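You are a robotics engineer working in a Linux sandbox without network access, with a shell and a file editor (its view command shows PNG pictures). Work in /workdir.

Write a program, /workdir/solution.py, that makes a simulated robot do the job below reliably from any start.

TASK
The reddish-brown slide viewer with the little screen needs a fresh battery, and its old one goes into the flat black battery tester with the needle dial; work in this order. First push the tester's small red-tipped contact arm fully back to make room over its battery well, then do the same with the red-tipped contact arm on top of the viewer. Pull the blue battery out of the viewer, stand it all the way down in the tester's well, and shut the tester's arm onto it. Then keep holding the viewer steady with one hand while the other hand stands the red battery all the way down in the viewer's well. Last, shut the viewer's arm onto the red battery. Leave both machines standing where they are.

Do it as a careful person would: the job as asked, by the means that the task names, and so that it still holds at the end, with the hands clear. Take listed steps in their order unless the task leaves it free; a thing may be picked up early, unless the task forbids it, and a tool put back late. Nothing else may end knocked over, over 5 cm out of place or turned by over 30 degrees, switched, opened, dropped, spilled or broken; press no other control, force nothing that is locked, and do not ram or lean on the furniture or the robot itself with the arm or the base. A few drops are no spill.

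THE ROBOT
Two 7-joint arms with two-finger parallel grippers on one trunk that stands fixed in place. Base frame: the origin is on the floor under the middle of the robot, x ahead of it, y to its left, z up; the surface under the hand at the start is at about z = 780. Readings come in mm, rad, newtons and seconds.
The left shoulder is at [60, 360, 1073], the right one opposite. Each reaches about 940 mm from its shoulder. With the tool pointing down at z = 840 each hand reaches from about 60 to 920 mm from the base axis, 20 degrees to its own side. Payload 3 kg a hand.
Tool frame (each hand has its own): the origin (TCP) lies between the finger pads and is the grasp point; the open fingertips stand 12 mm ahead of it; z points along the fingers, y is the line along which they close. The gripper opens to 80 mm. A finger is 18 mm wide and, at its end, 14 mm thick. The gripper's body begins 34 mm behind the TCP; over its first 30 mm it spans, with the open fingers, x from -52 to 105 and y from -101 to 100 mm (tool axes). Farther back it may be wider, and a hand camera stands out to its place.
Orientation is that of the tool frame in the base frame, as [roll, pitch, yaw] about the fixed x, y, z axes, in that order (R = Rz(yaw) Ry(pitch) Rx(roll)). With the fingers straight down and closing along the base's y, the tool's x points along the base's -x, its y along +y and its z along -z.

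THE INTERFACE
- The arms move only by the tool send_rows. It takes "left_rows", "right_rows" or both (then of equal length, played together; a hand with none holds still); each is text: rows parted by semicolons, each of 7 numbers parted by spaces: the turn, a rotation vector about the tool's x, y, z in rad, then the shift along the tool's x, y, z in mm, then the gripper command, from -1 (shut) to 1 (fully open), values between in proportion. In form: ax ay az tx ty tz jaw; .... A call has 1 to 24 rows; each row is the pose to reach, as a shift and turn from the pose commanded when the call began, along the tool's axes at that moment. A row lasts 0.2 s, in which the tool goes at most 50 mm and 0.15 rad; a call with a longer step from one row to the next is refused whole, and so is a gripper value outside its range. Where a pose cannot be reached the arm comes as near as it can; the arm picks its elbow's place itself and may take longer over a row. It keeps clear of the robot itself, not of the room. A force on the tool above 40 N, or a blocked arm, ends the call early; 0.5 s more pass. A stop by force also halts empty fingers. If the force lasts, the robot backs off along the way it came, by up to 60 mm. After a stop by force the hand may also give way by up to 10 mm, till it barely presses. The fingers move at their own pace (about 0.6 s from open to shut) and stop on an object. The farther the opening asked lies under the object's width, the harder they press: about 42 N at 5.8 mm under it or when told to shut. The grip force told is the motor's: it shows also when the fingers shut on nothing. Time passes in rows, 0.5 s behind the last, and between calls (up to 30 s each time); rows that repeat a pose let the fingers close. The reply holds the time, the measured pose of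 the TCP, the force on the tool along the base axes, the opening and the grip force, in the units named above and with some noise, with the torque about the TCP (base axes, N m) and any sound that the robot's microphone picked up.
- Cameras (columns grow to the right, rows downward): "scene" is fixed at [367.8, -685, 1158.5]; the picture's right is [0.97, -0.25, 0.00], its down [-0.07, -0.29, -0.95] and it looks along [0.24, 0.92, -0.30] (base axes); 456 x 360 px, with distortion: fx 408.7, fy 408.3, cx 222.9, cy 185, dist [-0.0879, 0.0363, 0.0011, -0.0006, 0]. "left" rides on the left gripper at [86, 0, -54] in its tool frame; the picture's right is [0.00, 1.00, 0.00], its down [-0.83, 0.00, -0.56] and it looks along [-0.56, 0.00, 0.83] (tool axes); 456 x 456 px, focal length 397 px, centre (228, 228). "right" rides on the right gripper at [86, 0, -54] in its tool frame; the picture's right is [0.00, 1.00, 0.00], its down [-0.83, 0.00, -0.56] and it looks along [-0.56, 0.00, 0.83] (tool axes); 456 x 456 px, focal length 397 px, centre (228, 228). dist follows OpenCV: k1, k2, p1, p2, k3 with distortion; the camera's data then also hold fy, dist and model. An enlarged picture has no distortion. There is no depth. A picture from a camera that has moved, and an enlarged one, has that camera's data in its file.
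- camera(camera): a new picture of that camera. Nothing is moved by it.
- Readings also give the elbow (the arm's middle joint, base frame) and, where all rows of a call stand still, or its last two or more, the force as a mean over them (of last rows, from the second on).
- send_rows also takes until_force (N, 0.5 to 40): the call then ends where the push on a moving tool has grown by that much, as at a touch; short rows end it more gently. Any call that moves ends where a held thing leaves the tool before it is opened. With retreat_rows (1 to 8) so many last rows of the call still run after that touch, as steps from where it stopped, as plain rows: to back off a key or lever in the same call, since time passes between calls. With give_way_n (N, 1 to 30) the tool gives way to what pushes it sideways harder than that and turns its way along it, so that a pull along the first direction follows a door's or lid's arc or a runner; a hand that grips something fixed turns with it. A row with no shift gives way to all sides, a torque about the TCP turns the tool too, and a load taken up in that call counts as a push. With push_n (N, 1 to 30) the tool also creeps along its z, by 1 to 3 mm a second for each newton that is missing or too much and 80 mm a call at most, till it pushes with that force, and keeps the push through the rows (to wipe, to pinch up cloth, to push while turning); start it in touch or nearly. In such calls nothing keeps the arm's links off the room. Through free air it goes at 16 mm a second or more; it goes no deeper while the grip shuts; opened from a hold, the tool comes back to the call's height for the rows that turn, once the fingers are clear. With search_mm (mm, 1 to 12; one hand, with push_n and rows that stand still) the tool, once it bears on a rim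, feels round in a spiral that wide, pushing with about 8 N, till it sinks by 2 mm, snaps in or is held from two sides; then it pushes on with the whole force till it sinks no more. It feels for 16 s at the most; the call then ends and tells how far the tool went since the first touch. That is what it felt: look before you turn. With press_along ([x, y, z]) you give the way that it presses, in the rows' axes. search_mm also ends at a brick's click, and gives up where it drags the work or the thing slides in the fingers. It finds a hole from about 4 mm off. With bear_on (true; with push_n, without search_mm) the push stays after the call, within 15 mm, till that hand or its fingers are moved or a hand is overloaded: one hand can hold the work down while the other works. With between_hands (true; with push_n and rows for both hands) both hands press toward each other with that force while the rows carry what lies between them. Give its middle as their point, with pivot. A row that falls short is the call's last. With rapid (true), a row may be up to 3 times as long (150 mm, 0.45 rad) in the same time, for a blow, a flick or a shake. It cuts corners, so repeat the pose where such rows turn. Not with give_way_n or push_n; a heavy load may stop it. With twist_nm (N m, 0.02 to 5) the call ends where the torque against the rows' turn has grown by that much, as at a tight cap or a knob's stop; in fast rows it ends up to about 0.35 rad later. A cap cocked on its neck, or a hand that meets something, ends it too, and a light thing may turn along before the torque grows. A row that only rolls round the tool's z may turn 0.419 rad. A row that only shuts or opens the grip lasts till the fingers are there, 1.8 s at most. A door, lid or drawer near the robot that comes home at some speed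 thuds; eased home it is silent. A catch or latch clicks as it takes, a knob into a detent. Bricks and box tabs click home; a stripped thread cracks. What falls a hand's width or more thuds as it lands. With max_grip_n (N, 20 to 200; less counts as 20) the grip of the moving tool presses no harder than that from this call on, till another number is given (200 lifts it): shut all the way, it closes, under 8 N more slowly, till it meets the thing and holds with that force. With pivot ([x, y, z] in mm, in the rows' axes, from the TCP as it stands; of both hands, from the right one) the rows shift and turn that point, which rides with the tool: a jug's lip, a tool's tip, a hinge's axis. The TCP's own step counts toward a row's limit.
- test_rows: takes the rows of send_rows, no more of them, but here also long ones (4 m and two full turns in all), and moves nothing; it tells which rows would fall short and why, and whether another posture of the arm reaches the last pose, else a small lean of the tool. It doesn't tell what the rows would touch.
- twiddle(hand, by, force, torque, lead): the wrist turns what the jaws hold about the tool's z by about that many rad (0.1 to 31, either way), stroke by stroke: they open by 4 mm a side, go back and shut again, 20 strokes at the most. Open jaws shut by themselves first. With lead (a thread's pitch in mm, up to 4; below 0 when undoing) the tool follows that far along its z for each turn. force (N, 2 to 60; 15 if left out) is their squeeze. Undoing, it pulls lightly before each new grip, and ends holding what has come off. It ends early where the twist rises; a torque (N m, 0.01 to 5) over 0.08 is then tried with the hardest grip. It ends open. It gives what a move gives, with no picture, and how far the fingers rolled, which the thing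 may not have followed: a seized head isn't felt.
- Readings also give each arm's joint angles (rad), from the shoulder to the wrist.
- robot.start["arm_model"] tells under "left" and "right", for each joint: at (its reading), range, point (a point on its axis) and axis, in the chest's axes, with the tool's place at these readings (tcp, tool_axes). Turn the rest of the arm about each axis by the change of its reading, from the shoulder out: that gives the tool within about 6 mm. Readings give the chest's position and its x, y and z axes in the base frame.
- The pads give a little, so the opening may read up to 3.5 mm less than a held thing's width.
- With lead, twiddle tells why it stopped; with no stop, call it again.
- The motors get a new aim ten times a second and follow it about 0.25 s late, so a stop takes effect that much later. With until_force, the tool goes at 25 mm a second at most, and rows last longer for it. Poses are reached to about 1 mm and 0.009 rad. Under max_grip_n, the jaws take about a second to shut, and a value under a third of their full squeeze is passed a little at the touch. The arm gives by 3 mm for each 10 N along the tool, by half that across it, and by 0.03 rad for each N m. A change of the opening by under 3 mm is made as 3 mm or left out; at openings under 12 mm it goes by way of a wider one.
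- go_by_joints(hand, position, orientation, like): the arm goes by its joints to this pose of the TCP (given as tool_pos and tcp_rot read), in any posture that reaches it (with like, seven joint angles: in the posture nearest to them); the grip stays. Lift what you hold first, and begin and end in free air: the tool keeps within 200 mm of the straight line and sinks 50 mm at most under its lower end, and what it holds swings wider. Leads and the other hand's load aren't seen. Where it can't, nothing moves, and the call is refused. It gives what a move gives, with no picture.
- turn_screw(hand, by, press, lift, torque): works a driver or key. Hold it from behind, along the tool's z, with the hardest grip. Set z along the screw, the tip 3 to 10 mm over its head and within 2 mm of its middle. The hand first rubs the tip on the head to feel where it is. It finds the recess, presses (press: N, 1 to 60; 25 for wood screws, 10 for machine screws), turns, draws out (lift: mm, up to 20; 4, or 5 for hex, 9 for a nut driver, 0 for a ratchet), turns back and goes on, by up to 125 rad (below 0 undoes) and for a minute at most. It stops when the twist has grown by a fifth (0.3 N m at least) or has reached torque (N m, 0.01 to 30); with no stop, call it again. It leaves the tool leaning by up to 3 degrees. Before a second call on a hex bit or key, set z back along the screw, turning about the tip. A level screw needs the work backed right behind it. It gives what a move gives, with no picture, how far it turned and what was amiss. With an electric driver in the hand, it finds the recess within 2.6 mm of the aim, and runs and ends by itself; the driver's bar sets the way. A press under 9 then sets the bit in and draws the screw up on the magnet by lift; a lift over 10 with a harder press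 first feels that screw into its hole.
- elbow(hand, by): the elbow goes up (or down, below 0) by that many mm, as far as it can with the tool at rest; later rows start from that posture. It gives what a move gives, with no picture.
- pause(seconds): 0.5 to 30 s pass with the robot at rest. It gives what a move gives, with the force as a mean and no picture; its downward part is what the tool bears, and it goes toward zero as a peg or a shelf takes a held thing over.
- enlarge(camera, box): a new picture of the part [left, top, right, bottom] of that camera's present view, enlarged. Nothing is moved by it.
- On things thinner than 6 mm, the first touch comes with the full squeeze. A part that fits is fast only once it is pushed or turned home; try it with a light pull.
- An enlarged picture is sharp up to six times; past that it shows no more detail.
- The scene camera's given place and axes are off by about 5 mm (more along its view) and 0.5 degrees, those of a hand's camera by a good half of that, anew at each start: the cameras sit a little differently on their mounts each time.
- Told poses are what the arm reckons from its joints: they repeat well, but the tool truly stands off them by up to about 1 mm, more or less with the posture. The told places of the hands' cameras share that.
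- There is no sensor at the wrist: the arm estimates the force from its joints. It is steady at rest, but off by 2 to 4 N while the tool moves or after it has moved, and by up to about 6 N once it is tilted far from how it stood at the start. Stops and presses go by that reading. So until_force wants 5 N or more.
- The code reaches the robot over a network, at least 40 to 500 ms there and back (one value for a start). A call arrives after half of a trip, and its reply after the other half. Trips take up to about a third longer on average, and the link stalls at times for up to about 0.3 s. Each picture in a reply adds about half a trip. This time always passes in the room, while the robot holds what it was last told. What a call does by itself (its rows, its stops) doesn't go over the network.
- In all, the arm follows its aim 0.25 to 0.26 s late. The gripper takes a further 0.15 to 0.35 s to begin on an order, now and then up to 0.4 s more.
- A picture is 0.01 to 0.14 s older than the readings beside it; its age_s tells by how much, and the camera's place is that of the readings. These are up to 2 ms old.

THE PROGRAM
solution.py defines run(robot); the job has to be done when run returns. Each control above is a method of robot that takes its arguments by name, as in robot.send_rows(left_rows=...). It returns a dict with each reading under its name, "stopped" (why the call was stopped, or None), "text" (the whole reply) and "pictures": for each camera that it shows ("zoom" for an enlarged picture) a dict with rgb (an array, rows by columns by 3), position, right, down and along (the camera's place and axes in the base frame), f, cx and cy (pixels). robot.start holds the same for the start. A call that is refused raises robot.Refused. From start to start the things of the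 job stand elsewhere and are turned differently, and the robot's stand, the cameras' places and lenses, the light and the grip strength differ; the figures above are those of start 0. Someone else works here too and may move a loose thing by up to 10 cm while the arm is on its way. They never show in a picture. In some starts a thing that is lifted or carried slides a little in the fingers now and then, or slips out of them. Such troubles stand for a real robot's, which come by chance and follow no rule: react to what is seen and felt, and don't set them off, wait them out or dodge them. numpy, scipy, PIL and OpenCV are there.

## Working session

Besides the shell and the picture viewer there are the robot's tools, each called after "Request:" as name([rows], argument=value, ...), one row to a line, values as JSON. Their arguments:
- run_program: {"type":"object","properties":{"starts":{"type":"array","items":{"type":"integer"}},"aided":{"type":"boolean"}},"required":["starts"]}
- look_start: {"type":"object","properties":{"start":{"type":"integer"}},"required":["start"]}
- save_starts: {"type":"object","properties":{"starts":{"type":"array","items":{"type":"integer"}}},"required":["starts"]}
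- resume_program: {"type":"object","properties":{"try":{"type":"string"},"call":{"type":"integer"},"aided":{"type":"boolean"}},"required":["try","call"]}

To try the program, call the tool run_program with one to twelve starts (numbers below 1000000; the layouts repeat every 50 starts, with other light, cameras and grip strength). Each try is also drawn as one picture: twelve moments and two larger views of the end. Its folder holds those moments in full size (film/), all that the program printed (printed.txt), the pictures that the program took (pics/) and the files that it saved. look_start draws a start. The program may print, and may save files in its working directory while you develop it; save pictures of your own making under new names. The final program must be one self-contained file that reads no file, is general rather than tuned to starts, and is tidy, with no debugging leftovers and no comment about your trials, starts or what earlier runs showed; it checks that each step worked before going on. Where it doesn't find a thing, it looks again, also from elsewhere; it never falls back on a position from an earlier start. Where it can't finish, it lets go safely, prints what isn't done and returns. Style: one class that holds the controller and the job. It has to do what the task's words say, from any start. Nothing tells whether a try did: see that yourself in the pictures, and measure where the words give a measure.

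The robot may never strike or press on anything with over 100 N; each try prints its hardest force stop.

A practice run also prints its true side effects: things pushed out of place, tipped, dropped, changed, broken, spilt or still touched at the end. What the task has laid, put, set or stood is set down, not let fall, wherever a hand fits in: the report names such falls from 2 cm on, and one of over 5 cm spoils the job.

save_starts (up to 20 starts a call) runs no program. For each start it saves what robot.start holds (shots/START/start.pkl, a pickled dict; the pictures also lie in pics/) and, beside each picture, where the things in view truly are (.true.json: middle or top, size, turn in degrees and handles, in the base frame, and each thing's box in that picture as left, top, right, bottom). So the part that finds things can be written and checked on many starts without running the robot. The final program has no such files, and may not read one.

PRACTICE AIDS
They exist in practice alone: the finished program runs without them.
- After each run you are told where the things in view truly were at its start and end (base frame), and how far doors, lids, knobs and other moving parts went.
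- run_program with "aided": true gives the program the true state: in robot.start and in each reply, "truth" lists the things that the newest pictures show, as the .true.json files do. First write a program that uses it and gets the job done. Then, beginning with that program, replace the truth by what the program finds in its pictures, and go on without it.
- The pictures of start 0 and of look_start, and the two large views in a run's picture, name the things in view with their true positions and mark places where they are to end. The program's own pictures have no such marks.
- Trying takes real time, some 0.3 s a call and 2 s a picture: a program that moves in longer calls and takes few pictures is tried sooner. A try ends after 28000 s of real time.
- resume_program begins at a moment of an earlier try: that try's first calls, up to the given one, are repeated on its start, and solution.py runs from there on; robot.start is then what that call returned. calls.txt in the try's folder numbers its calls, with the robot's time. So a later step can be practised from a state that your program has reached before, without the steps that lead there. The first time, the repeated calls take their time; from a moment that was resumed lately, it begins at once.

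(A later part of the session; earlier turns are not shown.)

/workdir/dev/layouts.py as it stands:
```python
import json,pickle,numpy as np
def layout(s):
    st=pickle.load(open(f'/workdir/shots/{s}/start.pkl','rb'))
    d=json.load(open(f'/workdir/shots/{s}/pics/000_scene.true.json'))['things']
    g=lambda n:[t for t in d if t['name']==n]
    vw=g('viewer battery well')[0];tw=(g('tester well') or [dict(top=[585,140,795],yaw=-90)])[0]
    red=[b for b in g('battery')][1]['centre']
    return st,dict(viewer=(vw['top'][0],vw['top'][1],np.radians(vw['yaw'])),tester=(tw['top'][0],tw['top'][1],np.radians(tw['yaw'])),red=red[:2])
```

```bash
cd /workdir; ls -la . dev runs; cat dev/lib.py; cat dev/kin.py; cat dev/plan0.py
```

```text
.:
total 52
drwxr-xr-x  8 agent agent 4096 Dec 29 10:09 .
drwxr-xr-x 22 root  root  4096 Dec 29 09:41 ..
drwxr-xr-x  2 agent agent 4096 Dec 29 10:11 dev
-rw-r--r--  1 agent agent  733 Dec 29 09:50 lay.py
-rwxr-xr-x  1 agent agent   46 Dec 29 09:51 mk.sh
-rw-r--r--  1 agent agent  455 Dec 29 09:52 mont.py
drwxr-xr-x  2 agent agent 4096 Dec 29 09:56 pics
drwxr-xr-x 10 agent agent 4096 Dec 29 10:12 runs
drwxr-xr-x 42 agent agent 4096 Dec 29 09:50 shots
-rw-r--r--  1 agent agent 5033 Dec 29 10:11 solution.py
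drwxr-xr-x  2 agent agent 4096 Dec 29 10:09 src
drwxr-xr-x  3 agent agent 4096 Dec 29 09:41 start0

dev:
total 52
drwxr-xr-x 2 agent agent 4096 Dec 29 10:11 .
drwxr-xr-x 8 agent agent 4096 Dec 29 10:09 ..
-rw-r--r-- 1 agent agent 1005 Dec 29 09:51 ex1.py
-rw-r--r-- 1 agent agent 1529 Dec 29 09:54 ex2.py
-rw-r--r-- 1 agent agent 1433 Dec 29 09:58 ex3.py
-rw-r--r-- 1 agent agent 1934 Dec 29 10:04 ex4.py
-rw-r--r-- 1 agent agent 2542 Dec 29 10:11 ex5.py
-rw-r--r-- 1 agent agent  945 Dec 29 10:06 kin.py
-rw-r--r-- 1 agent agent  525 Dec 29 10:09 layouts.py
-rw-r--r-- 1 agent agent 2491 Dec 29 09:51 lib.py
-rw-r--r-- 1 agent agent 1049 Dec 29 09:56 meas.py
-rw-r--r-- 1 agent agent 5673 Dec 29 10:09 plan0.py

runs:
total 40
drwxr-xr-x 10 agent agent 4096 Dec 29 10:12 .
drwxr-xr-x  8 agent agent 4096 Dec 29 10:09 ..
drwxr-xr-x  4 agent agent 4096 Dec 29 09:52 003_start0
drwxr-xr-x  4 agent agent 4096 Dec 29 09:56 004_start16
drwxr-xr-x  4 agent agent 4096 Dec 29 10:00 005_start6
drwxr-xr-x  4 agent agent 4096 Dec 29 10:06 006_start15
drwxr-xr-x  4 agent agent 4096 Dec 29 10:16 007_start0
drwxr-xr-x  4 agent agent 4096 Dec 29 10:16 007_start20
drwxr-xr-x  4 agent agent 4096 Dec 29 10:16 007_start23
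drwxr-xr-x  4 agent agent 4096 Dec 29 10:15 007_start25
import numpy as np, pickle, time
from scipy.spatial.transform import Rotation as Rot
from PIL import Image
def Rz(a): return Rot.from_euler('z',a).as_matrix()
DOWN=np.diag([-1.,1,-1])
def frame(z,x):
    z=np.array(z,float);z/=np.linalg.norm(z);x=np.array(x,float);x=x-z*(x@z);x/=np.linalg.norm(x)
    return np.column_stack([x,np.cross(z,x),z])
class B:
    def __init__(s,robot):
        s.r=robot;s.last=robot.start;s.jaw={'left':1.,'right':1.};s.truth={};s.n=0;s.note(robot.start)
    def note(s,rep):
        if 'left_tool_pos' in rep: s.last=rep
        if 'truth' in rep:
            t=rep['truth']; t=t['things'] if isinstance(t,dict) else t
            s.tl=t
            for x in t: s.truth[x['name']]=x
        return rep
    def pose(s,h): return np.array(s.last[h+'_tool_pos'],float),Rot.from_euler('xyz',s.last[h+'_tcp_rot']).as_matrix()
    def rows(s,h,poses,jaw=None):
        p0,R0=s.pose(h);out=[]
        for i,(p,R) in enumerate(poses):
            j=s.jaw[h] if jaw is None else (jaw[i] if hasattr(jaw,'__len__') else jaw)
            out.append(' '.join('%.4f'%v for v in [*Rot.from_matrix(R0.T@R).as_rotvec(),*(R0.T@(p-p0)),j]))
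        return ';'.join(out),j
    def send(s,h,poses,jaw=None,**k):
        t,j=s.rows(h,poses,jaw);s.jaw[h]=j
        return s.note(s.r.send_rows(**{h+'_rows':t},**k))
    def line(s,a,b,mm=45,rad=.14):
        (p0,R0),(p1,R1)=a,b;p1=np.array(p1,float)
        rv=Rot.from_matrix(R0.T@R1).as_rotvec()
        n=int(max(1,np.ceil(np.linalg.norm(p1-p0)/mm),np.ceil(np.linalg.norm(rv)/rad)))
        return [(p0+(p1-p0)*i/n,R0@Rot.from_rotvec(rv*i/n).as_matrix()) for i in range(1,n+1)]
    def move(s,h,p,R=None,jaw=None,mm=45,**k):
        if R is None: R=s.pose(h)[1]
        L=s.line(s.pose(h),(p,R),mm)
        while L:
            rep=s.send(h,L[:22],jaw,**k);L=L[22:]
            if rep['stopped']: print('stopped',rep['stopped']);break
        return rep
    def go(s,h,p,R,**k):
        return s.note(s.r.go_by_joints(hand=h,position=[float(v) for v in p],orientation=[float(v) for v in Rot.from_matrix(R).as_euler('xyz')],**k))
    def save(s,name,rep):
        pickle.dump(dict(rep),open(name+'.pkl','wb'))
CAMP=np.array([86.,0,-54]);CAMA=np.array([-.5627,0,.8266])
def look_pose(target,along,up_x,dist):
    """tool pose whose camera looks at target along `along`; picture's up toward up_x"""
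    Rc=frame(along,up_x)
    Rt=frame(CAMA,[1,0,0])
    R=Rc@Rt.T
    cam=np.array(target,float)-Rc[:,2]*dist
    return cam-R@CAMP,R
import numpy as np
from scipy.spatial.transform import Rotation as Rot
def turn(axis,a):
    K=np.array([[0,-axis[2],axis[1]],[axis[2],0,-axis[0]],[-axis[1],axis[0],0]])
    a=np.asarray(a)[...,None,None]
    return np.eye(3)+np.sin(a)*K+(1-np.cos(a))*(K@K)
def model(start,h):
    m=start['arm_model'][h];C=np.array(start['chest axes']).T;o=np.array(start['chest position'])
    ax=np.array(m['axis'])@C.T
    return dict(at=np.array(m['at']),range=np.array(m['range']),point=np.array(m['point'])@C.T+o,axis=ax/np.linalg.norm(ax,axis=1)[:,None],tcp=C@m['tcp']+o,R=Rot.from_matrix(C@np.array(m['tool_axes']).T).as_matrix())
def fk(m,q):
    q=np.atleast_2d(q);R=np.tile(np.eye(3),(len(q),1,1));t=np.zeros((len(q),3));P=[];A=[]
    for j in range(7):
        p=R@m['point'][j]+t;P.append(p);A.append(R@m['axis'][j])
        R=R@turn(m['axis'][j],q[:,j]-m['at'][j]);t=p-R@m['point'][j]
    return np.stack(P,1),np.stack(A,1),R@m['tcp']+t,R@m['R']
import sys,time,itertools;sys.path.insert(0,'dev')
from kin import *
from layouts import layout
UP=np.array([0,0,1.])
def attitude(heading,lean,spin):
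    a=np.stack(np.broadcast_arrays(heading,np.pi+lean,spin+np.pi),-1)
    return Rot.from_euler('ZYZ',a.reshape(-1,3)).as_matrix().reshape(a.shape[:-1]+(3,3))
def solve(m,side,P,R,q=None,iters=25):
    lo,hi=m['range'][:,0]+.1,m['range'][:,1]-.1;lo[3]=.62
    if q is None:
        d=P-m['point'][0];q=np.tile([0,.4,0,1.7,0,1.,0],(len(P),1));q[:,0]=-side*np.arctan2(d[:,1],d[:,0])
        _,A,_,R0=fk(m,q);M=R0.transpose(0,2,1)@R
        s=np.arctan2(M[:,1,0]-M[:,0,1],M[:,0,0]+M[:,1,1])*np.sum(A[:,6]*R0[:,:,2],1);mid=(lo[6]+hi[6])/2
        q[:,6]=(s-mid+np.pi)%(2*np.pi)+mid-np.pi
    for i in range(iters):
        q=np.clip(q,lo,hi);Pj,A,t,R0=fk(m,q)
        e=np.hstack([(P-t)/300,Rot.from_matrix(R@R0.transpose(0,2,1),).as_rotvec()])
        if i==iters-1:break
        J=np.concatenate([np.cross(A,t[:,None]-Pj)/300,A],2)
        dq=(J@np.linalg.solve(J.transpose(0,2,1)@J+.002*np.eye(6),e[...,None]))[...,0]
        q=q+dq*np.minimum(1,.4/(np.abs(dq).max(1,keepdims=True)+1e-9))
    return q,np.abs(e).max(1)<.002
def spheres(m,s,q,w):
    P,A,t,R=fk(m,q)
    H=[(0,k*(w/2+7),3,11) for k in(-1,1)]+[(0,k*(w/2+14),-20,14) for k in(-1,1)]
    H+=[(0,y,z,24) for y in np.linspace(-82,82,7) for z in(-54,-84)]
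    H+=[(-37,0,-57,22),(-37,0,-72,22),(52,0,-80,14),(92,0,-64,27),(0,0,-120,46),(0,0,-160,50),(0,0,-200,52),(0,0,-245,52),(0,s*62,-122,30),(0,-s*76,-118,28)]
    H=np.array(H,float)
    C=np.einsum('nij,kj->nki',R,H[:,:3])+t[:,None]
    sh,up,el,wr=P[:,0],P[:,2],P[:,3],P[:,4]
    fa=-s*A[:,4];side=-s*A[:,5]
    L=[(wr,62),(wr+side*45,62),(wr+side*92,60)]
    L+=[(wr-fa*70+side*80,48),(wr-fa*130+side*65,48),(wr-fa*190+side*35,55),(wr-fa*250,62),(wr-fa*310,65),(wr-fa*370,65),(el+A[:,3]*50,66),(el-A[:,3]*50,66)]
    L+=[(sh+(up-sh)*k,70) for k in(.3,.6,.9)]
    return np.concatenate([C,np.stack([p for p,r in L],1)],1),np.r_[H[:,3],[r for p,r in L]]
def gap(Ca,ra,Cb,rb):
    a=(Ca-[600,0,900]).astype('f4');b=(Cb-[600,0,900]).astype('f4').reshape(-1,3)
    d=(a*a).sum(-1)[...,None]+(b*b).sum(-1)-2*a@b.T
    return ((np.sqrt(np.maximum(d,0))-np.resize(rb,len(b)).astype('f4')).min(-1)-ra).min(-1)
BOX=dict(viewer=(-105,23,-60,25,70),tester=(-105,25,-45,35,40))
def Rz(a): return Rot.from_euler('z',a).as_matrix()
def boxgap(C,r,pose,lo,hi):
    L=(C-[pose[0],pose[1],780])@Rz(pose[2])
    return (np.linalg.norm(np.maximum(np.maximum(np.array(lo)-L,L-np.array(hi)),0),axis=-1)-r).min(-1)
def room(C,r,lay,name,own_arm):
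    g=[]
    for n in BOX:
        b=BOX[n];g.append(boxgap(C,r,lay[n],(b[0],b[2],0),(b[1],b[3],b[4]+(8 if n=='tester' and n!=name else 0))))
        if n!=name or own_arm: g.append(boxgap(C,r,lay[n],(-13,-24,0),(13,32,b[4]+70)))
    g.append(boxgap(C,r,(*lay['red'],0),(-13,-13,0),(13,13,50)))
    dx=C[...,0]-lay[name][0]
    g.append((C[...,2]-r-780-np.interp(dx,[30,60,130,330],[15,75,75,275])).min(-1))
    return np.min(g,0)
def table(st,lay,name,verbose=False):
    x,y,yaw=lay[name];F=Rz(yaw);o=np.array([x,y,780.]);top=BOX[name][4];floor=top-25
    out=[]
    for w,h in(('right','left'),('left','right')):
        mw,mh=model(st,w),model(st,h);sw=1 if w=='left' else -1
        pts=[(X,Y) for X in(-88,-70,-52,-30,-10,8) for Y in (-46,-30,-14,12) if X<-40 or Y<-40] if name=='viewer' else [(X,Y) for X in(-88,-70,-52) for Y in(5,20)]
        G=np.array([(*p,hd,ln,sp) for p in pts for hd in np.radians(np.arange(0,360,20)) for ln in np.radians([10,25,40,55,65]) for sp in(0,np.pi)])
        R=attitude(G[:,2],G[:,3],G[:,4]);P=o+np.c_[G[:,:2],np.full(len(G),top)]@F.T
        P=P-R[:,:,2]*12+R[:,:,0]*9*np.sign(R[:,2:,0])
        q,ok=solve(mh,-sw,P,R);q2,ok2=solve(mh,-sw,P+UP*50,R,q,8);ok&=ok2
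        C,r=spheres(mh,-sw,q,0);C2,_=spheres(mh,-sw,q2,0)
        env=room(C[:,4:],r[4:],lay,name,True);ok&=env>4
        G,C,C2,q=G[ok],C[ok],C2[ok],q[ok]
        if not len(G):continue
        b=BOX[name];ratio=np.min([(G[:,0]-b[0])/-b[0],(b[3]-G[:,1])/(b[3]+16),(G[:,1]-b[2])/(-16-b[2])],0)
        HC=np.concatenate([C,C2],1);Hr=np.r_[r,r]
        O=np.array([(np.radians(f),np.radians(l),sp) for f in(0,-20,20) for l,sp in((0,np.pi),(12,np.pi),(24,np.pi),(36,np.pi),(18,0),(30,0))])
        R=attitude(yaw-np.pi/2+O[:,0],O[:,1],O[:,2])
        keys=np.array([(0,0,floor+44),(0,0,floor+150),(0,-24,floor+55),(0,48,floor+92)])@F.T+o
        q=None;okw=np.ones(len(O),bool);WC=[]
        for k in keys:
            q,k_ok=solve(mw,sw,np.tile(k,(len(O),1)),R,q);okw&=k_ok;C,r=spheres(mw,sw,q,36);WC.append(C);okw&=room(C[:,4:],r[4:],lay,name,False)>4
        WC=np.concatenate(WC,1)
        for i in np.flatnonzero(okw):
            g=gap(HC,Hr,WC[i],r);sc=np.minimum(g,25)+np.minimum(ratio,.45)*30-G[:,3]*3
            j=sc.argmax();out.append((w,*np.degrees(O[i]).round(),round(float(g[j]),1),round(sc[j],1),G[j,:2],np.degrees(G[j,2:]).round(),ratio[j].round(2)))
    return sorted(out,key=lambda o:-o[5])
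if __name__=='__main__':
    print(attitude(np.pi,0,0).round(2),attitude(np.pi,.3,0).round(2))
    for s in range(int(sys.argv[1]),int(sys.argv[2])):
        st,lay=layout(s);t0=time.time()
        T={n:table(st,lay,n) for n in('tester','viewer')}
        print(s,np.round(lay['viewer'][:2]),np.degrees(lay['viewer'][2]).round(),'%.1fs'%(time.time()-t0))
        for n in T:
            good=[o for o in T[n] if o[4]>15]
            print('   ',n,len(good),'phi0',[' '.join(map(str,o)) for o in T[n] if o[1]==0][:1],'common',sorted({(o[0][0],int(o[2]),int(o[3])) for o in good}&{(o[0][0],int(o[2]),int(o[3])) for o in T['tester'] if o[4]>15}) if n=='viewer' else '')
```

```bash
cd /workdir; cat dev/ex5.py; cat dev/layouts.py; cat dev/meas.py; cat mont.py; cat mk.sh
```

```text
def attitude(heading,lean,spin):
    return Rot.from_euler('ZYZ',[heading,np.pi+lean,spin+np.pi]).as_matrix()
def run(robot):
    b=B(robot);Z=np.array([0,0,1.])
    def T(): b.note(robot.camera(camera='scene'))
    def info(names): return [(b.truth[n].get('now'),b.truth[n]['centre'],b.truth[n].get('yaw'),b.truth[n].get('tilt')) for n in names]
    # posture test
    if 0:
        pass
    for arm,body,well in (('tester contact arm','battery tester','tester well'),('viewer contact arm','slide viewer','viewer battery well')):
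        b.move('left',[450,350,1100],DOWN,jaw=-1);b.move('right',[450,-350,1100],DOWN,jaw=-1)
        w=np.array(b.truth[well]['top']);yaw=np.radians(b.truth[well]['yaw']);F=Rz(yaw);X,Y=F[:,0],F[:,1]
        piv=w+Y*20.3+Z*50
        R=attitude(yaw+np.pi,np.radians(25),0);c=w+Z*25-X*72+Y*(12 if 'tester' in arm else -22)
        P=c-R[:,2]*12+R[:,0]*9*np.sign(R[2,0])
        b.move('left',P+Z*120,R);b.move('left',P+Z*8);f0=np.array(b.send('left',[b.pose('left')]*3)['left_wrist_force'])
        r=b.send('left',[b.pose('left')]*8,push_n=18,bear_on=True,press_along=list(R.T@-Z));print(r['text'].split('\n')[-3:],r['left_tool_pos'],P,r['left_wrist_force'],f0)
        R=attitude(yaw,np.radians(50),np.pi)
        # point on the finger's upper post-side edge, 7 mm from its end
        e=R[:,2]*5+R[:,0]*9+Y*14
        def at(a,rad=39,off=0): a=np.radians(a);return piv+(-Y*np.cos(a)+Z*np.sin(a))*rad+(Y*np.sin(a)+Z*np.cos(a))*off+X*8
        p0=at(0,37,-3.5)-e
        b.move('right',p0+X*25+Z*100,R);b.move('right',p0+X*25);b.move('right',p0,mm=8)
        f0=np.array(b.send('right',[b.pose('right')]*4)['right_wrist_force']);print('f0',f0,b.pose('right')[0]-p0)
        b.note(robot.camera(camera='right'))
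        for a0,a1 in ((0,5),(5,10),(10,20),(20,40),(40,60),(60,80),(80,95),(95,103)):
            r=b.send('right',[(at(a,37)-e,R) for a in np.linspace(a0,a1,4)[1:]]+[(at(a1,37)-e,R)]*4)
            f=F.T@(np.array(r['right_wrist_force'])-f0);a=np.radians(a1)
            print(a1,'f',f.round(1),'tan',round(-f[1]*np.sin(a)-f[2]*np.cos(a),1),'err',(F.T@(b.pose('right')[0]-at(a1,37)+e)).round(1),'L',r['left_wrist_force'],r['stopped'],[l for l in r['text'].split('\n') if 'sound' in l.lower() or 'click' in l])
            if a1 in(20,60,103): b.note(robot.camera(camera='right'));print(info([arm,body]))
        b.move('right',b.pose('right')[0]-Y*10);b.move('right',b.pose('right')[0]+Z*80);b.move('left',b.pose('left')[0]+Z*80)
        b.note(robot.camera(camera='right'));print(info([arm,body]))
import json,pickle,numpy as np
def layout(s):
    st=pickle.load(open(f'/workdir/shots/{s}/start.pkl','rb'))
    d=json.load(open(f'/workdir/shots/{s}/pics/000_scene.true.json'))['things']
    g=lambda n:[t for t in d if t['name']==n]
    vw=g('viewer battery well')[0];tw=(g('tester well') or [dict(top=[585,140,795],yaw=-90)])[0]
    red=[b for b in g('battery')][1]['centre']
    return st,dict(viewer=(vw['top'][0],vw['top'][1],np.radians(vw['yaw'])),tester=(tw['top'][0],tw['top'][1],np.radians(tw['yaw'])),red=red[:2])
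import pickle,numpy as np,cv2,sys
def load(f):
    r=pickle.load(open(f,'rb'));return list(r['pictures'].values())[0]
def ray(p,u,v):
    d=p['along']+p['right']*(u-p['cx'])/p['f']+p['down']*(v-p['cy'])/p['f'];return np.array(p['position']),d/np.linalg.norm(d)
def proj(p,X):
    d=np.asarray(X,float)-p['position'];z=d@p['along'];return np.stack([p['cx']+p['f']*(d@p['right'])/z,p['cy']+p['f']*(d@p['down'])/z],-1)
def ortho(p,o,ax,ay,xr,yr,s=8):
    xs=np.arange(xr[0]*s,xr[1]*s)/s;ys=np.arange(yr[0]*s,yr[1]*s)/s
    X=np.array(o)+xs[None,:,None]*np.array(ax)+ys[:,None,None]*np.array(ay)
    uv=proj(p,X).astype('f4')-.5
    im=cv2.remap(p['rgb'],uv[...,0],uv[...,1],cv2.INTER_CUBIC)
    for x in range(int(np.ceil(xr[0]/10))*10,xr[1],10):
        c=int((x-xr[0])*s);im[::4,c]=(0,255,0);cv2.putText(im,str(x),(c+2,10),0,.35,(255,255,0))
    for y in range(int(np.ceil(yr[0]/10))*10,yr[1],10):
        c=int((y-yr[0])*s);im[c,::4]=(0,255,0);cv2.putText(im,str(y),(2,c-2),0,.35,(255,255,0))
    return im
def wr(f,im): cv2.imwrite(f,im[...,::-1])
import sys
from PIL import Image, ImageDraw
out,cols,*fs=sys.argv[1:];cols=int(cols)
ims=[Image.open(f).convert('RGB') for f in fs]
w=max(i.width for i in ims);h=max(i.height for i in ims)
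W=Image.new('RGB',(w*cols,h*((len(ims)+cols-1)//cols)))
for k,(i,f) in enumerate(zip(ims,fs)):
    ImageDraw.Draw(i).text((2,2),'/'.join(f.split('/')[-3:]).replace('/pics','').replace('/film',''),fill=(255,255,0))
    W.paste(i,(w*(k%cols),h*(k//cols)))
W.save(out)
#!/bin/bash
cat dev/lib.py "$@" > solution.py
```

View /workdir/start0/pics/000_scene.png

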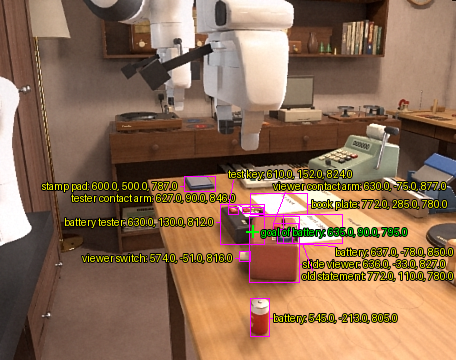

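```bash
cd /workdir; ls runs/004_start16 runs/004_start16/pics runs/003_start0 pics; cat shots/16/pics/000_scene.true.json | head -c 5000; echo; python3 - <<'E'
import sys;sys.path.insert(0,'dev')
from layouts import *
for s in range(40):
    st,l=layout(s)
    print(s,'V',np.round(l['viewer'][:2]),round(np.degrees(l['viewer'][2])),'T',l['tester'][:2],'red',l['red'], 'chest',st['chest position'])
E
```

```text
pics:
a.png
b.png
m_hand0.png
m_hand1.png
m_hand2.png
m_hand3.png
m_scene0.png
m_scene1.png

runs/003_start0:
calls.txt
film
film.png
pics
printed.txt
solution.py
t0.pkl
t0z.pkl
t1.pkl
t1z.pkl
t2.pkl
t2z.pkl

runs/004_start16:
calls.txt
f.pkl
film
film.png
fz.pkl
h0.pkl
h0z.pkl
h1.pkl
h1z.pkl
h2.pkl
h2z.pkl
l.pkl
last.pkl
lz.pkl
pics
printed.txt
r.pkl
rz.pkl
solution.py
top.pkl
topw.pkl
topwz.pkl
topz.pkl

runs/004_start16/pics:
000_left.json
000_left.png
000_right.json
000_right.png
000_scene.json
000_scene.png
006_right.json
006_right.png
007_zoom.json
007_zoom.png
012_right.json
012_right.png
013_zoom.json
013_zoom.png
018_right.json
018_right.png
019_zoom.json
019_zoom.png
024_right.json
024_right.png
025_zoom.json
025_zoom.png
030_right.json
030_right.png
031_zoom.json
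031_zoom.png
040_right.json
040_right.png
041_zoom.json
041_zoom.png
044_right.json
044_right.png
045_zoom.json
045_zoom.png
050_right.json
050_right.png
051_zoom.json
051_zoom.png
{"time_s": 0.0, "things": [{"name": "tester contact arm", "centre": [577.0, 140.0, 846.0], "handles": [[568.0, 140.0, 847.0]], "moves": "turns", "axis": [0.0, 1.0, 0.0], "pivot": [605.0, 140.0, 845.0], "now": -0.0, "shut_open": [0.0, 100.0], "box": [206, 211, 226, 217]}, {"name": "viewer contact arm", "centre": [508.0, -172.0, 877.0], "handles": [[517.0, -172.0, 878.0]], "moves": "turns", "axis": [0.1, -1.0, 0.0], "pivot": [480.0, -175.0, 875.0], "now": 1.8, "shut_open": [0.0, 100.0], "box": [258, 254, 287, 269]}, {"name": "battery", "centre": [501.0, -173.0, 850.0], "size": [26.0, 26.0, 50.0], "yaw": -84.0, "tilt": 0, "foot_top_z": [825.0, 875.0], "box": [266, 261, 282, 280]}, {"name": "tester well", "top": [585.0, 140.0, 795.0], "size": [29.0, 29.0], "yaw": -90.0}, {"name": "slide viewer", "centre": [522.0, -212.0, 827.0], "size": [128.0, 85.0, 94.0], "yaw": 96.0, "tilt": 0, "foot_top_z": [780.0, 873.0], "box": [252, 261, 352, 354]}, {"name": "battery", "centre": [709.0, -54.0, 805.0], "size": [26.0, 26.0, 50.0], "yaw": -65.0, "tilt": 0, "foot_top_z": [780.0, 830.0], "box": [312, 236, 327, 263]}, {"name": "viewer battery well", "top": [501.0, -173.0, 825.0], "size": [29.0, 29.0], "yaw": 96.0}, {"name": "test key", "centre": [560.0, 202.0, 824.0], "handles": [[560.0, 202.0, 828.0]], "moves": "slides", "axis": [0.0, 0.0, -1.0], "now": -0.0, "shut_open": [0.0, 4.0], "box": [188, 213, 199, 221]}, {"name": "battery tester", "centre": [580.0, 180.0, 812.0], "size": [130.0, 80.0, 64.0], "yaw": -90.0, "tilt": 0, "foot_top_z": [780.0, 843.0], "box": [178, 211, 235, 249]}, {"name": "viewer switch", "centre":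 [569.0, -168.0, 816.0], "handles": [[573.0, -168.0, 816.0]], "moves": "turns", "axis": [-1.0, -0.1, 0.0], "pivot": [560.0, -169.0, 816.0], "now": 0.0, "shut_open": [0.0, 60.0]}, {"name": "old statement", "centre": [722.0, 160.0, 780.0], "size": [148.0, 105.0, 0.0], "yaw": -92.0, "tilt": 0, "foot_top_z": [780.0, 780.0], "box": [229, 215, 298, 242]}, {"name": "book plate", "centre": [722.0, 335.0, 780.0], "size": [148.0, 105.0, 0.0], "yaw": -88.0, "tilt": 0, "foot_top_z": [780.0, 780.0], "box": [194, 199, 254, 218]}, {"name": "sorting table left drawer", "centre": [611.0, 307.0, 683.0], "handles": [[420.0, 307.0, 703.0]], "moves": "slides", "axis": [-1.0, 0.0, 0.0], "now": 0.0, "shut_open": [0.0, 288.0], "box": [101, 233, 178, 327]}, {"name": "rechargeable battery", "centre": [800.0, -340.0, 805.0], "size": [26.0, 26.0, 50.0], "yaw": -71.0, "tilt": 0, "foot_top_z": [780.0, 830.0]}, {"name": "rechargeable battery", "centre": [800.0, -385.0, 805.0], "size": [26.0, 26.0, 50.0], "yaw": -180.0, "tilt": 0, "foot_top_z": [780.0, 830.0]}, {"name": "tare key", "centre": [702.0, 486.0, 805.0], "handles": [[702.0, 486.0, 808.0]], "moves": "slides", "axis": [0.0, 0.0, -1.0], "now": -0.0, "shut_open": [0.0, 4.0], "box": [188, 186, 195, 190]}]}
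0 V [637. -78.] -111 T (635.0, 90.0) red [545.0, -213.0] chest [-0.2, 0.1, 1073.1]
1 V [ 440. -312.] -155 T (585.0, 140.0) red [530.0, -10.0] chest [0.0, 0.0, 1073.0]
2 V [ 654. -360.] -116 T (585.0, 90.0) red [682.0, -108.0] chest [-0.1, 0.1, 1072.8]
3 V [ 621. -176.] 180 T (585.0, 140.0) red [626.0, -23.0] chest [-0.1, -0.1, 1072.9]
4 V [646. -25.] 62 T (585.0, 140.0) red [514.0, 14.0] chest [0.0, -0.0, 1073.3]
5 V [ 633. -284.] 152 T (585.0, 140.0) red [487.0, -114.0] chest [0.0, 0.0, 1072.9]
6 V [ 534. -337.] -124 T (585.0, 140.0) red [462.0, 219.0] chest [0.2, 0.0, 1073.0]
7 V [ 691. -147.] -130 T (685.0, 240.0) red [722.0, 143.0] chest [0.0, 0.1, 1072.9]
8 V [669. -20.] -153 T (585.0, 190.0) red [442.0, 263.0] chest [-0.1, -0.1, 1073.1]
9 V [ 533. -110.] 90 T (585.0, 90.0) red [442.0, 93.0] chest [0.0, -0.2, 1072.9]
10 V [ 417. -203.] 122 T (585.0, 140.0) red [462.0, 255.0] chest [-0.0, 0.0, 1073.1]
11 V [ 458. -110.] 169 T (635.0, 90.0) red [544.0, 107.0] chest [-0.0, -0.2, 1072.9]
12 V [ 678. -161.] 35 T (585.0, 240.0) red [684.0, 126.0] chest [-0.0, -0.0, 1073.0]
13 V [478. -58.] -165 T (585.0, 190.0) red [439.0, 62.0] chest [0.1, -0.1, 1073.1]
14 V [ 605. -143.] -173 T (585.0, 140.0) red [432.0, -121.0] chest [-0.1, 0.0, 1072.9]
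15 V [ 705. -299.] 3 T (585.0, 140.0) red [627.0, -88.0] chest [0.1, 0.2, 1072.9]
16 V [ 501. -173.] 96 T (585.0, 140.0) red [709.0, -54.0] chest [0.0, -0.1, 1072.9]
17 V [660. -55.] 171 T (635.0, 190.0) red [546.0, -32.0] chest [-0.0, -0.2, 1073.1]
18 V [ 600. -372.] -31 T (585.0, 90.0) red [479.0, -193.0] chest [-0.1, 0.2, 1073.1]
19 V [ 809. -139.] -83 T (585.0, 140.0) red [484.0, 183.0] chest [-0.0, 0.1, 1073.0]
20 V [785. -36.] -94 T (585.0, 140.0) red [417.0, 13.0] chest [-0.0, -0.0, 1072.9]
21 V [699. -85.] 101 T (585.0, 90.0) red [460.0, 87.0] chest [-0.0, -0.2, 1073.0]
22 V [ 711. -140.] 104 T (585.0, 140.0) red [630.0, 63.0] chest [0.0, -0.1, 1073.0]
23 V [ 657. -115.] -129 T (635.0, 140.0) red [607.0, 71.0] chest [-0.0, -0.1, 1072.9]
24 V [ 725. -150.] 139 T (585.0, 140.0) red [425.0, 1.0] chest [-0.1, -0.0, 1072.9]
25 V [741. -51.] -85 T (585.0, 140.0) red [445.0, 77.0] chest [-0.1, 0.1, 1073.2]
26 V [ 577. -219.] -48 T (585.0, 190.0) red [429.0, -100.0] chest [0.1, -0.2, 1073.1]
27 V [ 586. -273.] 180 T (585.0, 90.0) red [431.0, 189.0] chest [0.3, -0.1, 1072.9]
28 V [ 584. -353.] 157 T (585.0, 90.0) red [547.0, 8.0] chest [0.1, 0.1, 1073.0]
29 V [ 478. -291.] 162 T (585.0, 140.0) red [583.0, 29.0] chest [-0.1, 0.1, 1073.0]
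30 V [ 436. -163.] -177 T (585.0, 190.0) red [623.0, 106.0] chest [0.1, -0.1, 1073.0]
31 V [ 714. -211.] -102 T (585.0, 190.0) red [706.0, 32.0] chest [0.0, 0.0, 1073.1]
32 V [616. -33.] 157 T (635.0, 140.0) red [462.0, 199.0] chest [0.1, 0.2, 1072.9]
33 V [ 718. -212.] 15 T (585.0, 140.0) red [474.0, -38.0] chest [-0.0, -0.0, 1073.0]
34 V [492. -59.] 116 T (585.0, 190.0) red [539.0, 120.0] chest [0.0, -0.1, 1073.0]
35 V [ 815. -114.] -69 T (585.0, 190.0) red [527.0, -101.0] chest [-0.1, -0.1, 1073.2]
36 V [561.  15.] 31 T (585.0, 140.0) red [431.0, 167.0] chest [-0.1, 0.2, 1072.9]
37 V [ 634. -204.] 166 T (585.0, 190.0) red [696.0, -38.0] chest [-0.0, 0.1, 1073.1]
38 V [ 608. -131.] 154 T (585.0, 90.0) red [470.0, -117.0] chest [0.1, 0.2, 1073.1]
39 V [ 769. -148.] 68 T (585.0, 140.0) red [590.0, -127.0] chest [0.0, -0.0, 1073.1]
```

```bash
cd /workdir; python3 mont.py pics/a.png 4 runs/004_start16/pics/0{06_right,07_zoom,12_right,13_zoom,18_right,19_zoom,24_right,25_zoom,30_right,31_zoom}.png runs/003_start0/pics/*zoom.png; ls runs/003_start0/pics; cat runs/007_start20/printed.txt | cut -c1-260
```

```text
000_left.json
000_left.png
000_right.json
000_right.png
000_scene.json
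000_scene.png
003_left.json
003_left.png
005_zoom.json
005_zoom.png
007_left.json
007_left.png
008_zoom.json
008_zoom.png
011_left.json
011_left.png
012_zoom.json
012_zoom.png
["left joints allow a turn about the tool's z of: [2.793, -4.363]", 'chest position: [-0.5, -0.1, 1072.9]', 'chest axes: [[1.0, 0.0, 0.0005], [0.0, 1.0, 0.0002], [-0.0005, -0.0002, 1.0]]'] [598.6, 208.3, 834.9] [597.         208.91464906 834.6792578 ] [-5.5, -
f0 [1.3 1.5 2.8] [ 0.4        -0.7846893   0.28046194]
5 f [ 1.  -1.3 -0.2] tan 0.3 err [-0.5 -0.  -0.3] L [-5.4, -0.9, 18.4] None []
10 f [ 2.  -1.1  0. ] tan 0.2 err [0.4 0.  0.4] L [-5.4, -0.8, 18.4] None []
20 f [-0.1 -1.3 -0.7] tan 1.1 err [-0.7 -0.  -0.6] L [-5.4, -0.9, 18.4] None []
[(19.5, [580.0, 140.0, 856.0], None, None), (None, [581.0, 180.0, 812.0], -90.0, 0)]
40 f [ 0.5 -0.8 -2.1] tan 2.1 err [ 0.3 -0.3  0.3] L [-5.2, -1.0, 18.4] None []
60 f [ 0.3 -1.9 -1.6] tan 2.4 err [ 0.3 -0.  -0.1] L [-5.3, -1.0, 18.4] None []
[(58.6, [593.0, 140.0, 870.0], None, None), (None, [581.0, 180.0, 812.0], -90.0, 0)]
80 f [-0.9 -1.  -1.6] tan 1.3 err [-0.4 -0.2  0. ] L [-5.3, -1.0, 18.4] None []
95 f [-0.8 -2.1  0.8] tan 2.2 err [0.2 0.3 0. ] L [-5.2, -0.9, 18.4] None []
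103 f [ 0.9 -5.2  0. ] tan 5.1 err [ 0.1 -0.9  0.1] L [-3.7, -0.9, 18.2] None []
[(100.0, [613.0, 140.0, 873.0], None, None), (None, [581.0, 180.0, 812.0], -90.0, 0)]
[(100.0, [613.0, 141.0, 873.0], None, None), (None, [581.0, 180.0, 812.0], -90.0, 0)]
["left joints allow a turn about the tool's z of: [2.443, -3.84]", 'chest position: [-0.5, -0.0, 1072.9]', 'chest axes: [[1.0, 0.0, 0.0006], [0.0, 1.0, 0.0], [-0.0006, 0.0, 1.0]]'] [769.4, 34.0, 869.8] [767.8608338   34.28141886 864.6792578 ] [-4.6, 0.8, 17.3]
f0 [ 2.1 -8.7  3.8] [ 1.8539983  -5.86912305  0.68046194]
5 f [-11.5  -3.   -1.7] tan 2.0 err [-5.5 -2.6 -0.7] L [-1.8, 6.1, 19.1] None []
10 f [-12.7  -5.7  -1.9] tan 2.9 err [-1.8 -1.1 -0.2] L [-1.4, 4.2, 18.2] None []
20 f [-11.4  -7.8  -2.2] tan 4.7 err [-0.8 -0.6  0.4] L [0.1, 2.7, 18.0] None []
[(15.5, [782.0, -34.0, 884.0], None, None), (None, [774.0, 7.0, 827.0], -94.0, 0)]
40 f [-12.5  -9.2   2.3] tan 4.1 err [-0.7 -0.4  1.6] L [1.7, 1.4, 17.5] None []
60 f [-10.9  -3.   -1.5] tan 3.3 err [ 3.3  2.  -1.7] L [0.9, 1.7, 17.9] None []
[(56.6, [795.0, -35.0, 899.0], None, None), (None, [774.0, 7.0, 827.0], -93.0, 0)]
80 f [-8.7 -3.1 -2.7] tan 3.5 err [0.2 0.1 0. ] L [1.0, 1.6, 18.0] None []
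95 f [-9.3 -2.2 -1.6] tan 2.0 err [-0.4 -0.  -0.2] L [1.0, 1.6, 17.9] None []
103 f [-10.4  -2.4  -2.7] tan 1.8 err [-0.1  0.2  0. ] L [0.9, 1.6, 17.9] None []
[(99.5, [815.0, -37.0, 903.0], None, None), (None, [774.0, 7.0, 827.0], -93.0, 0)]
[(99.5, [814.0, -36.0, 903.0], None, None), (None, [773.0, 7.0, 827.0], -93.0, 0)]
```

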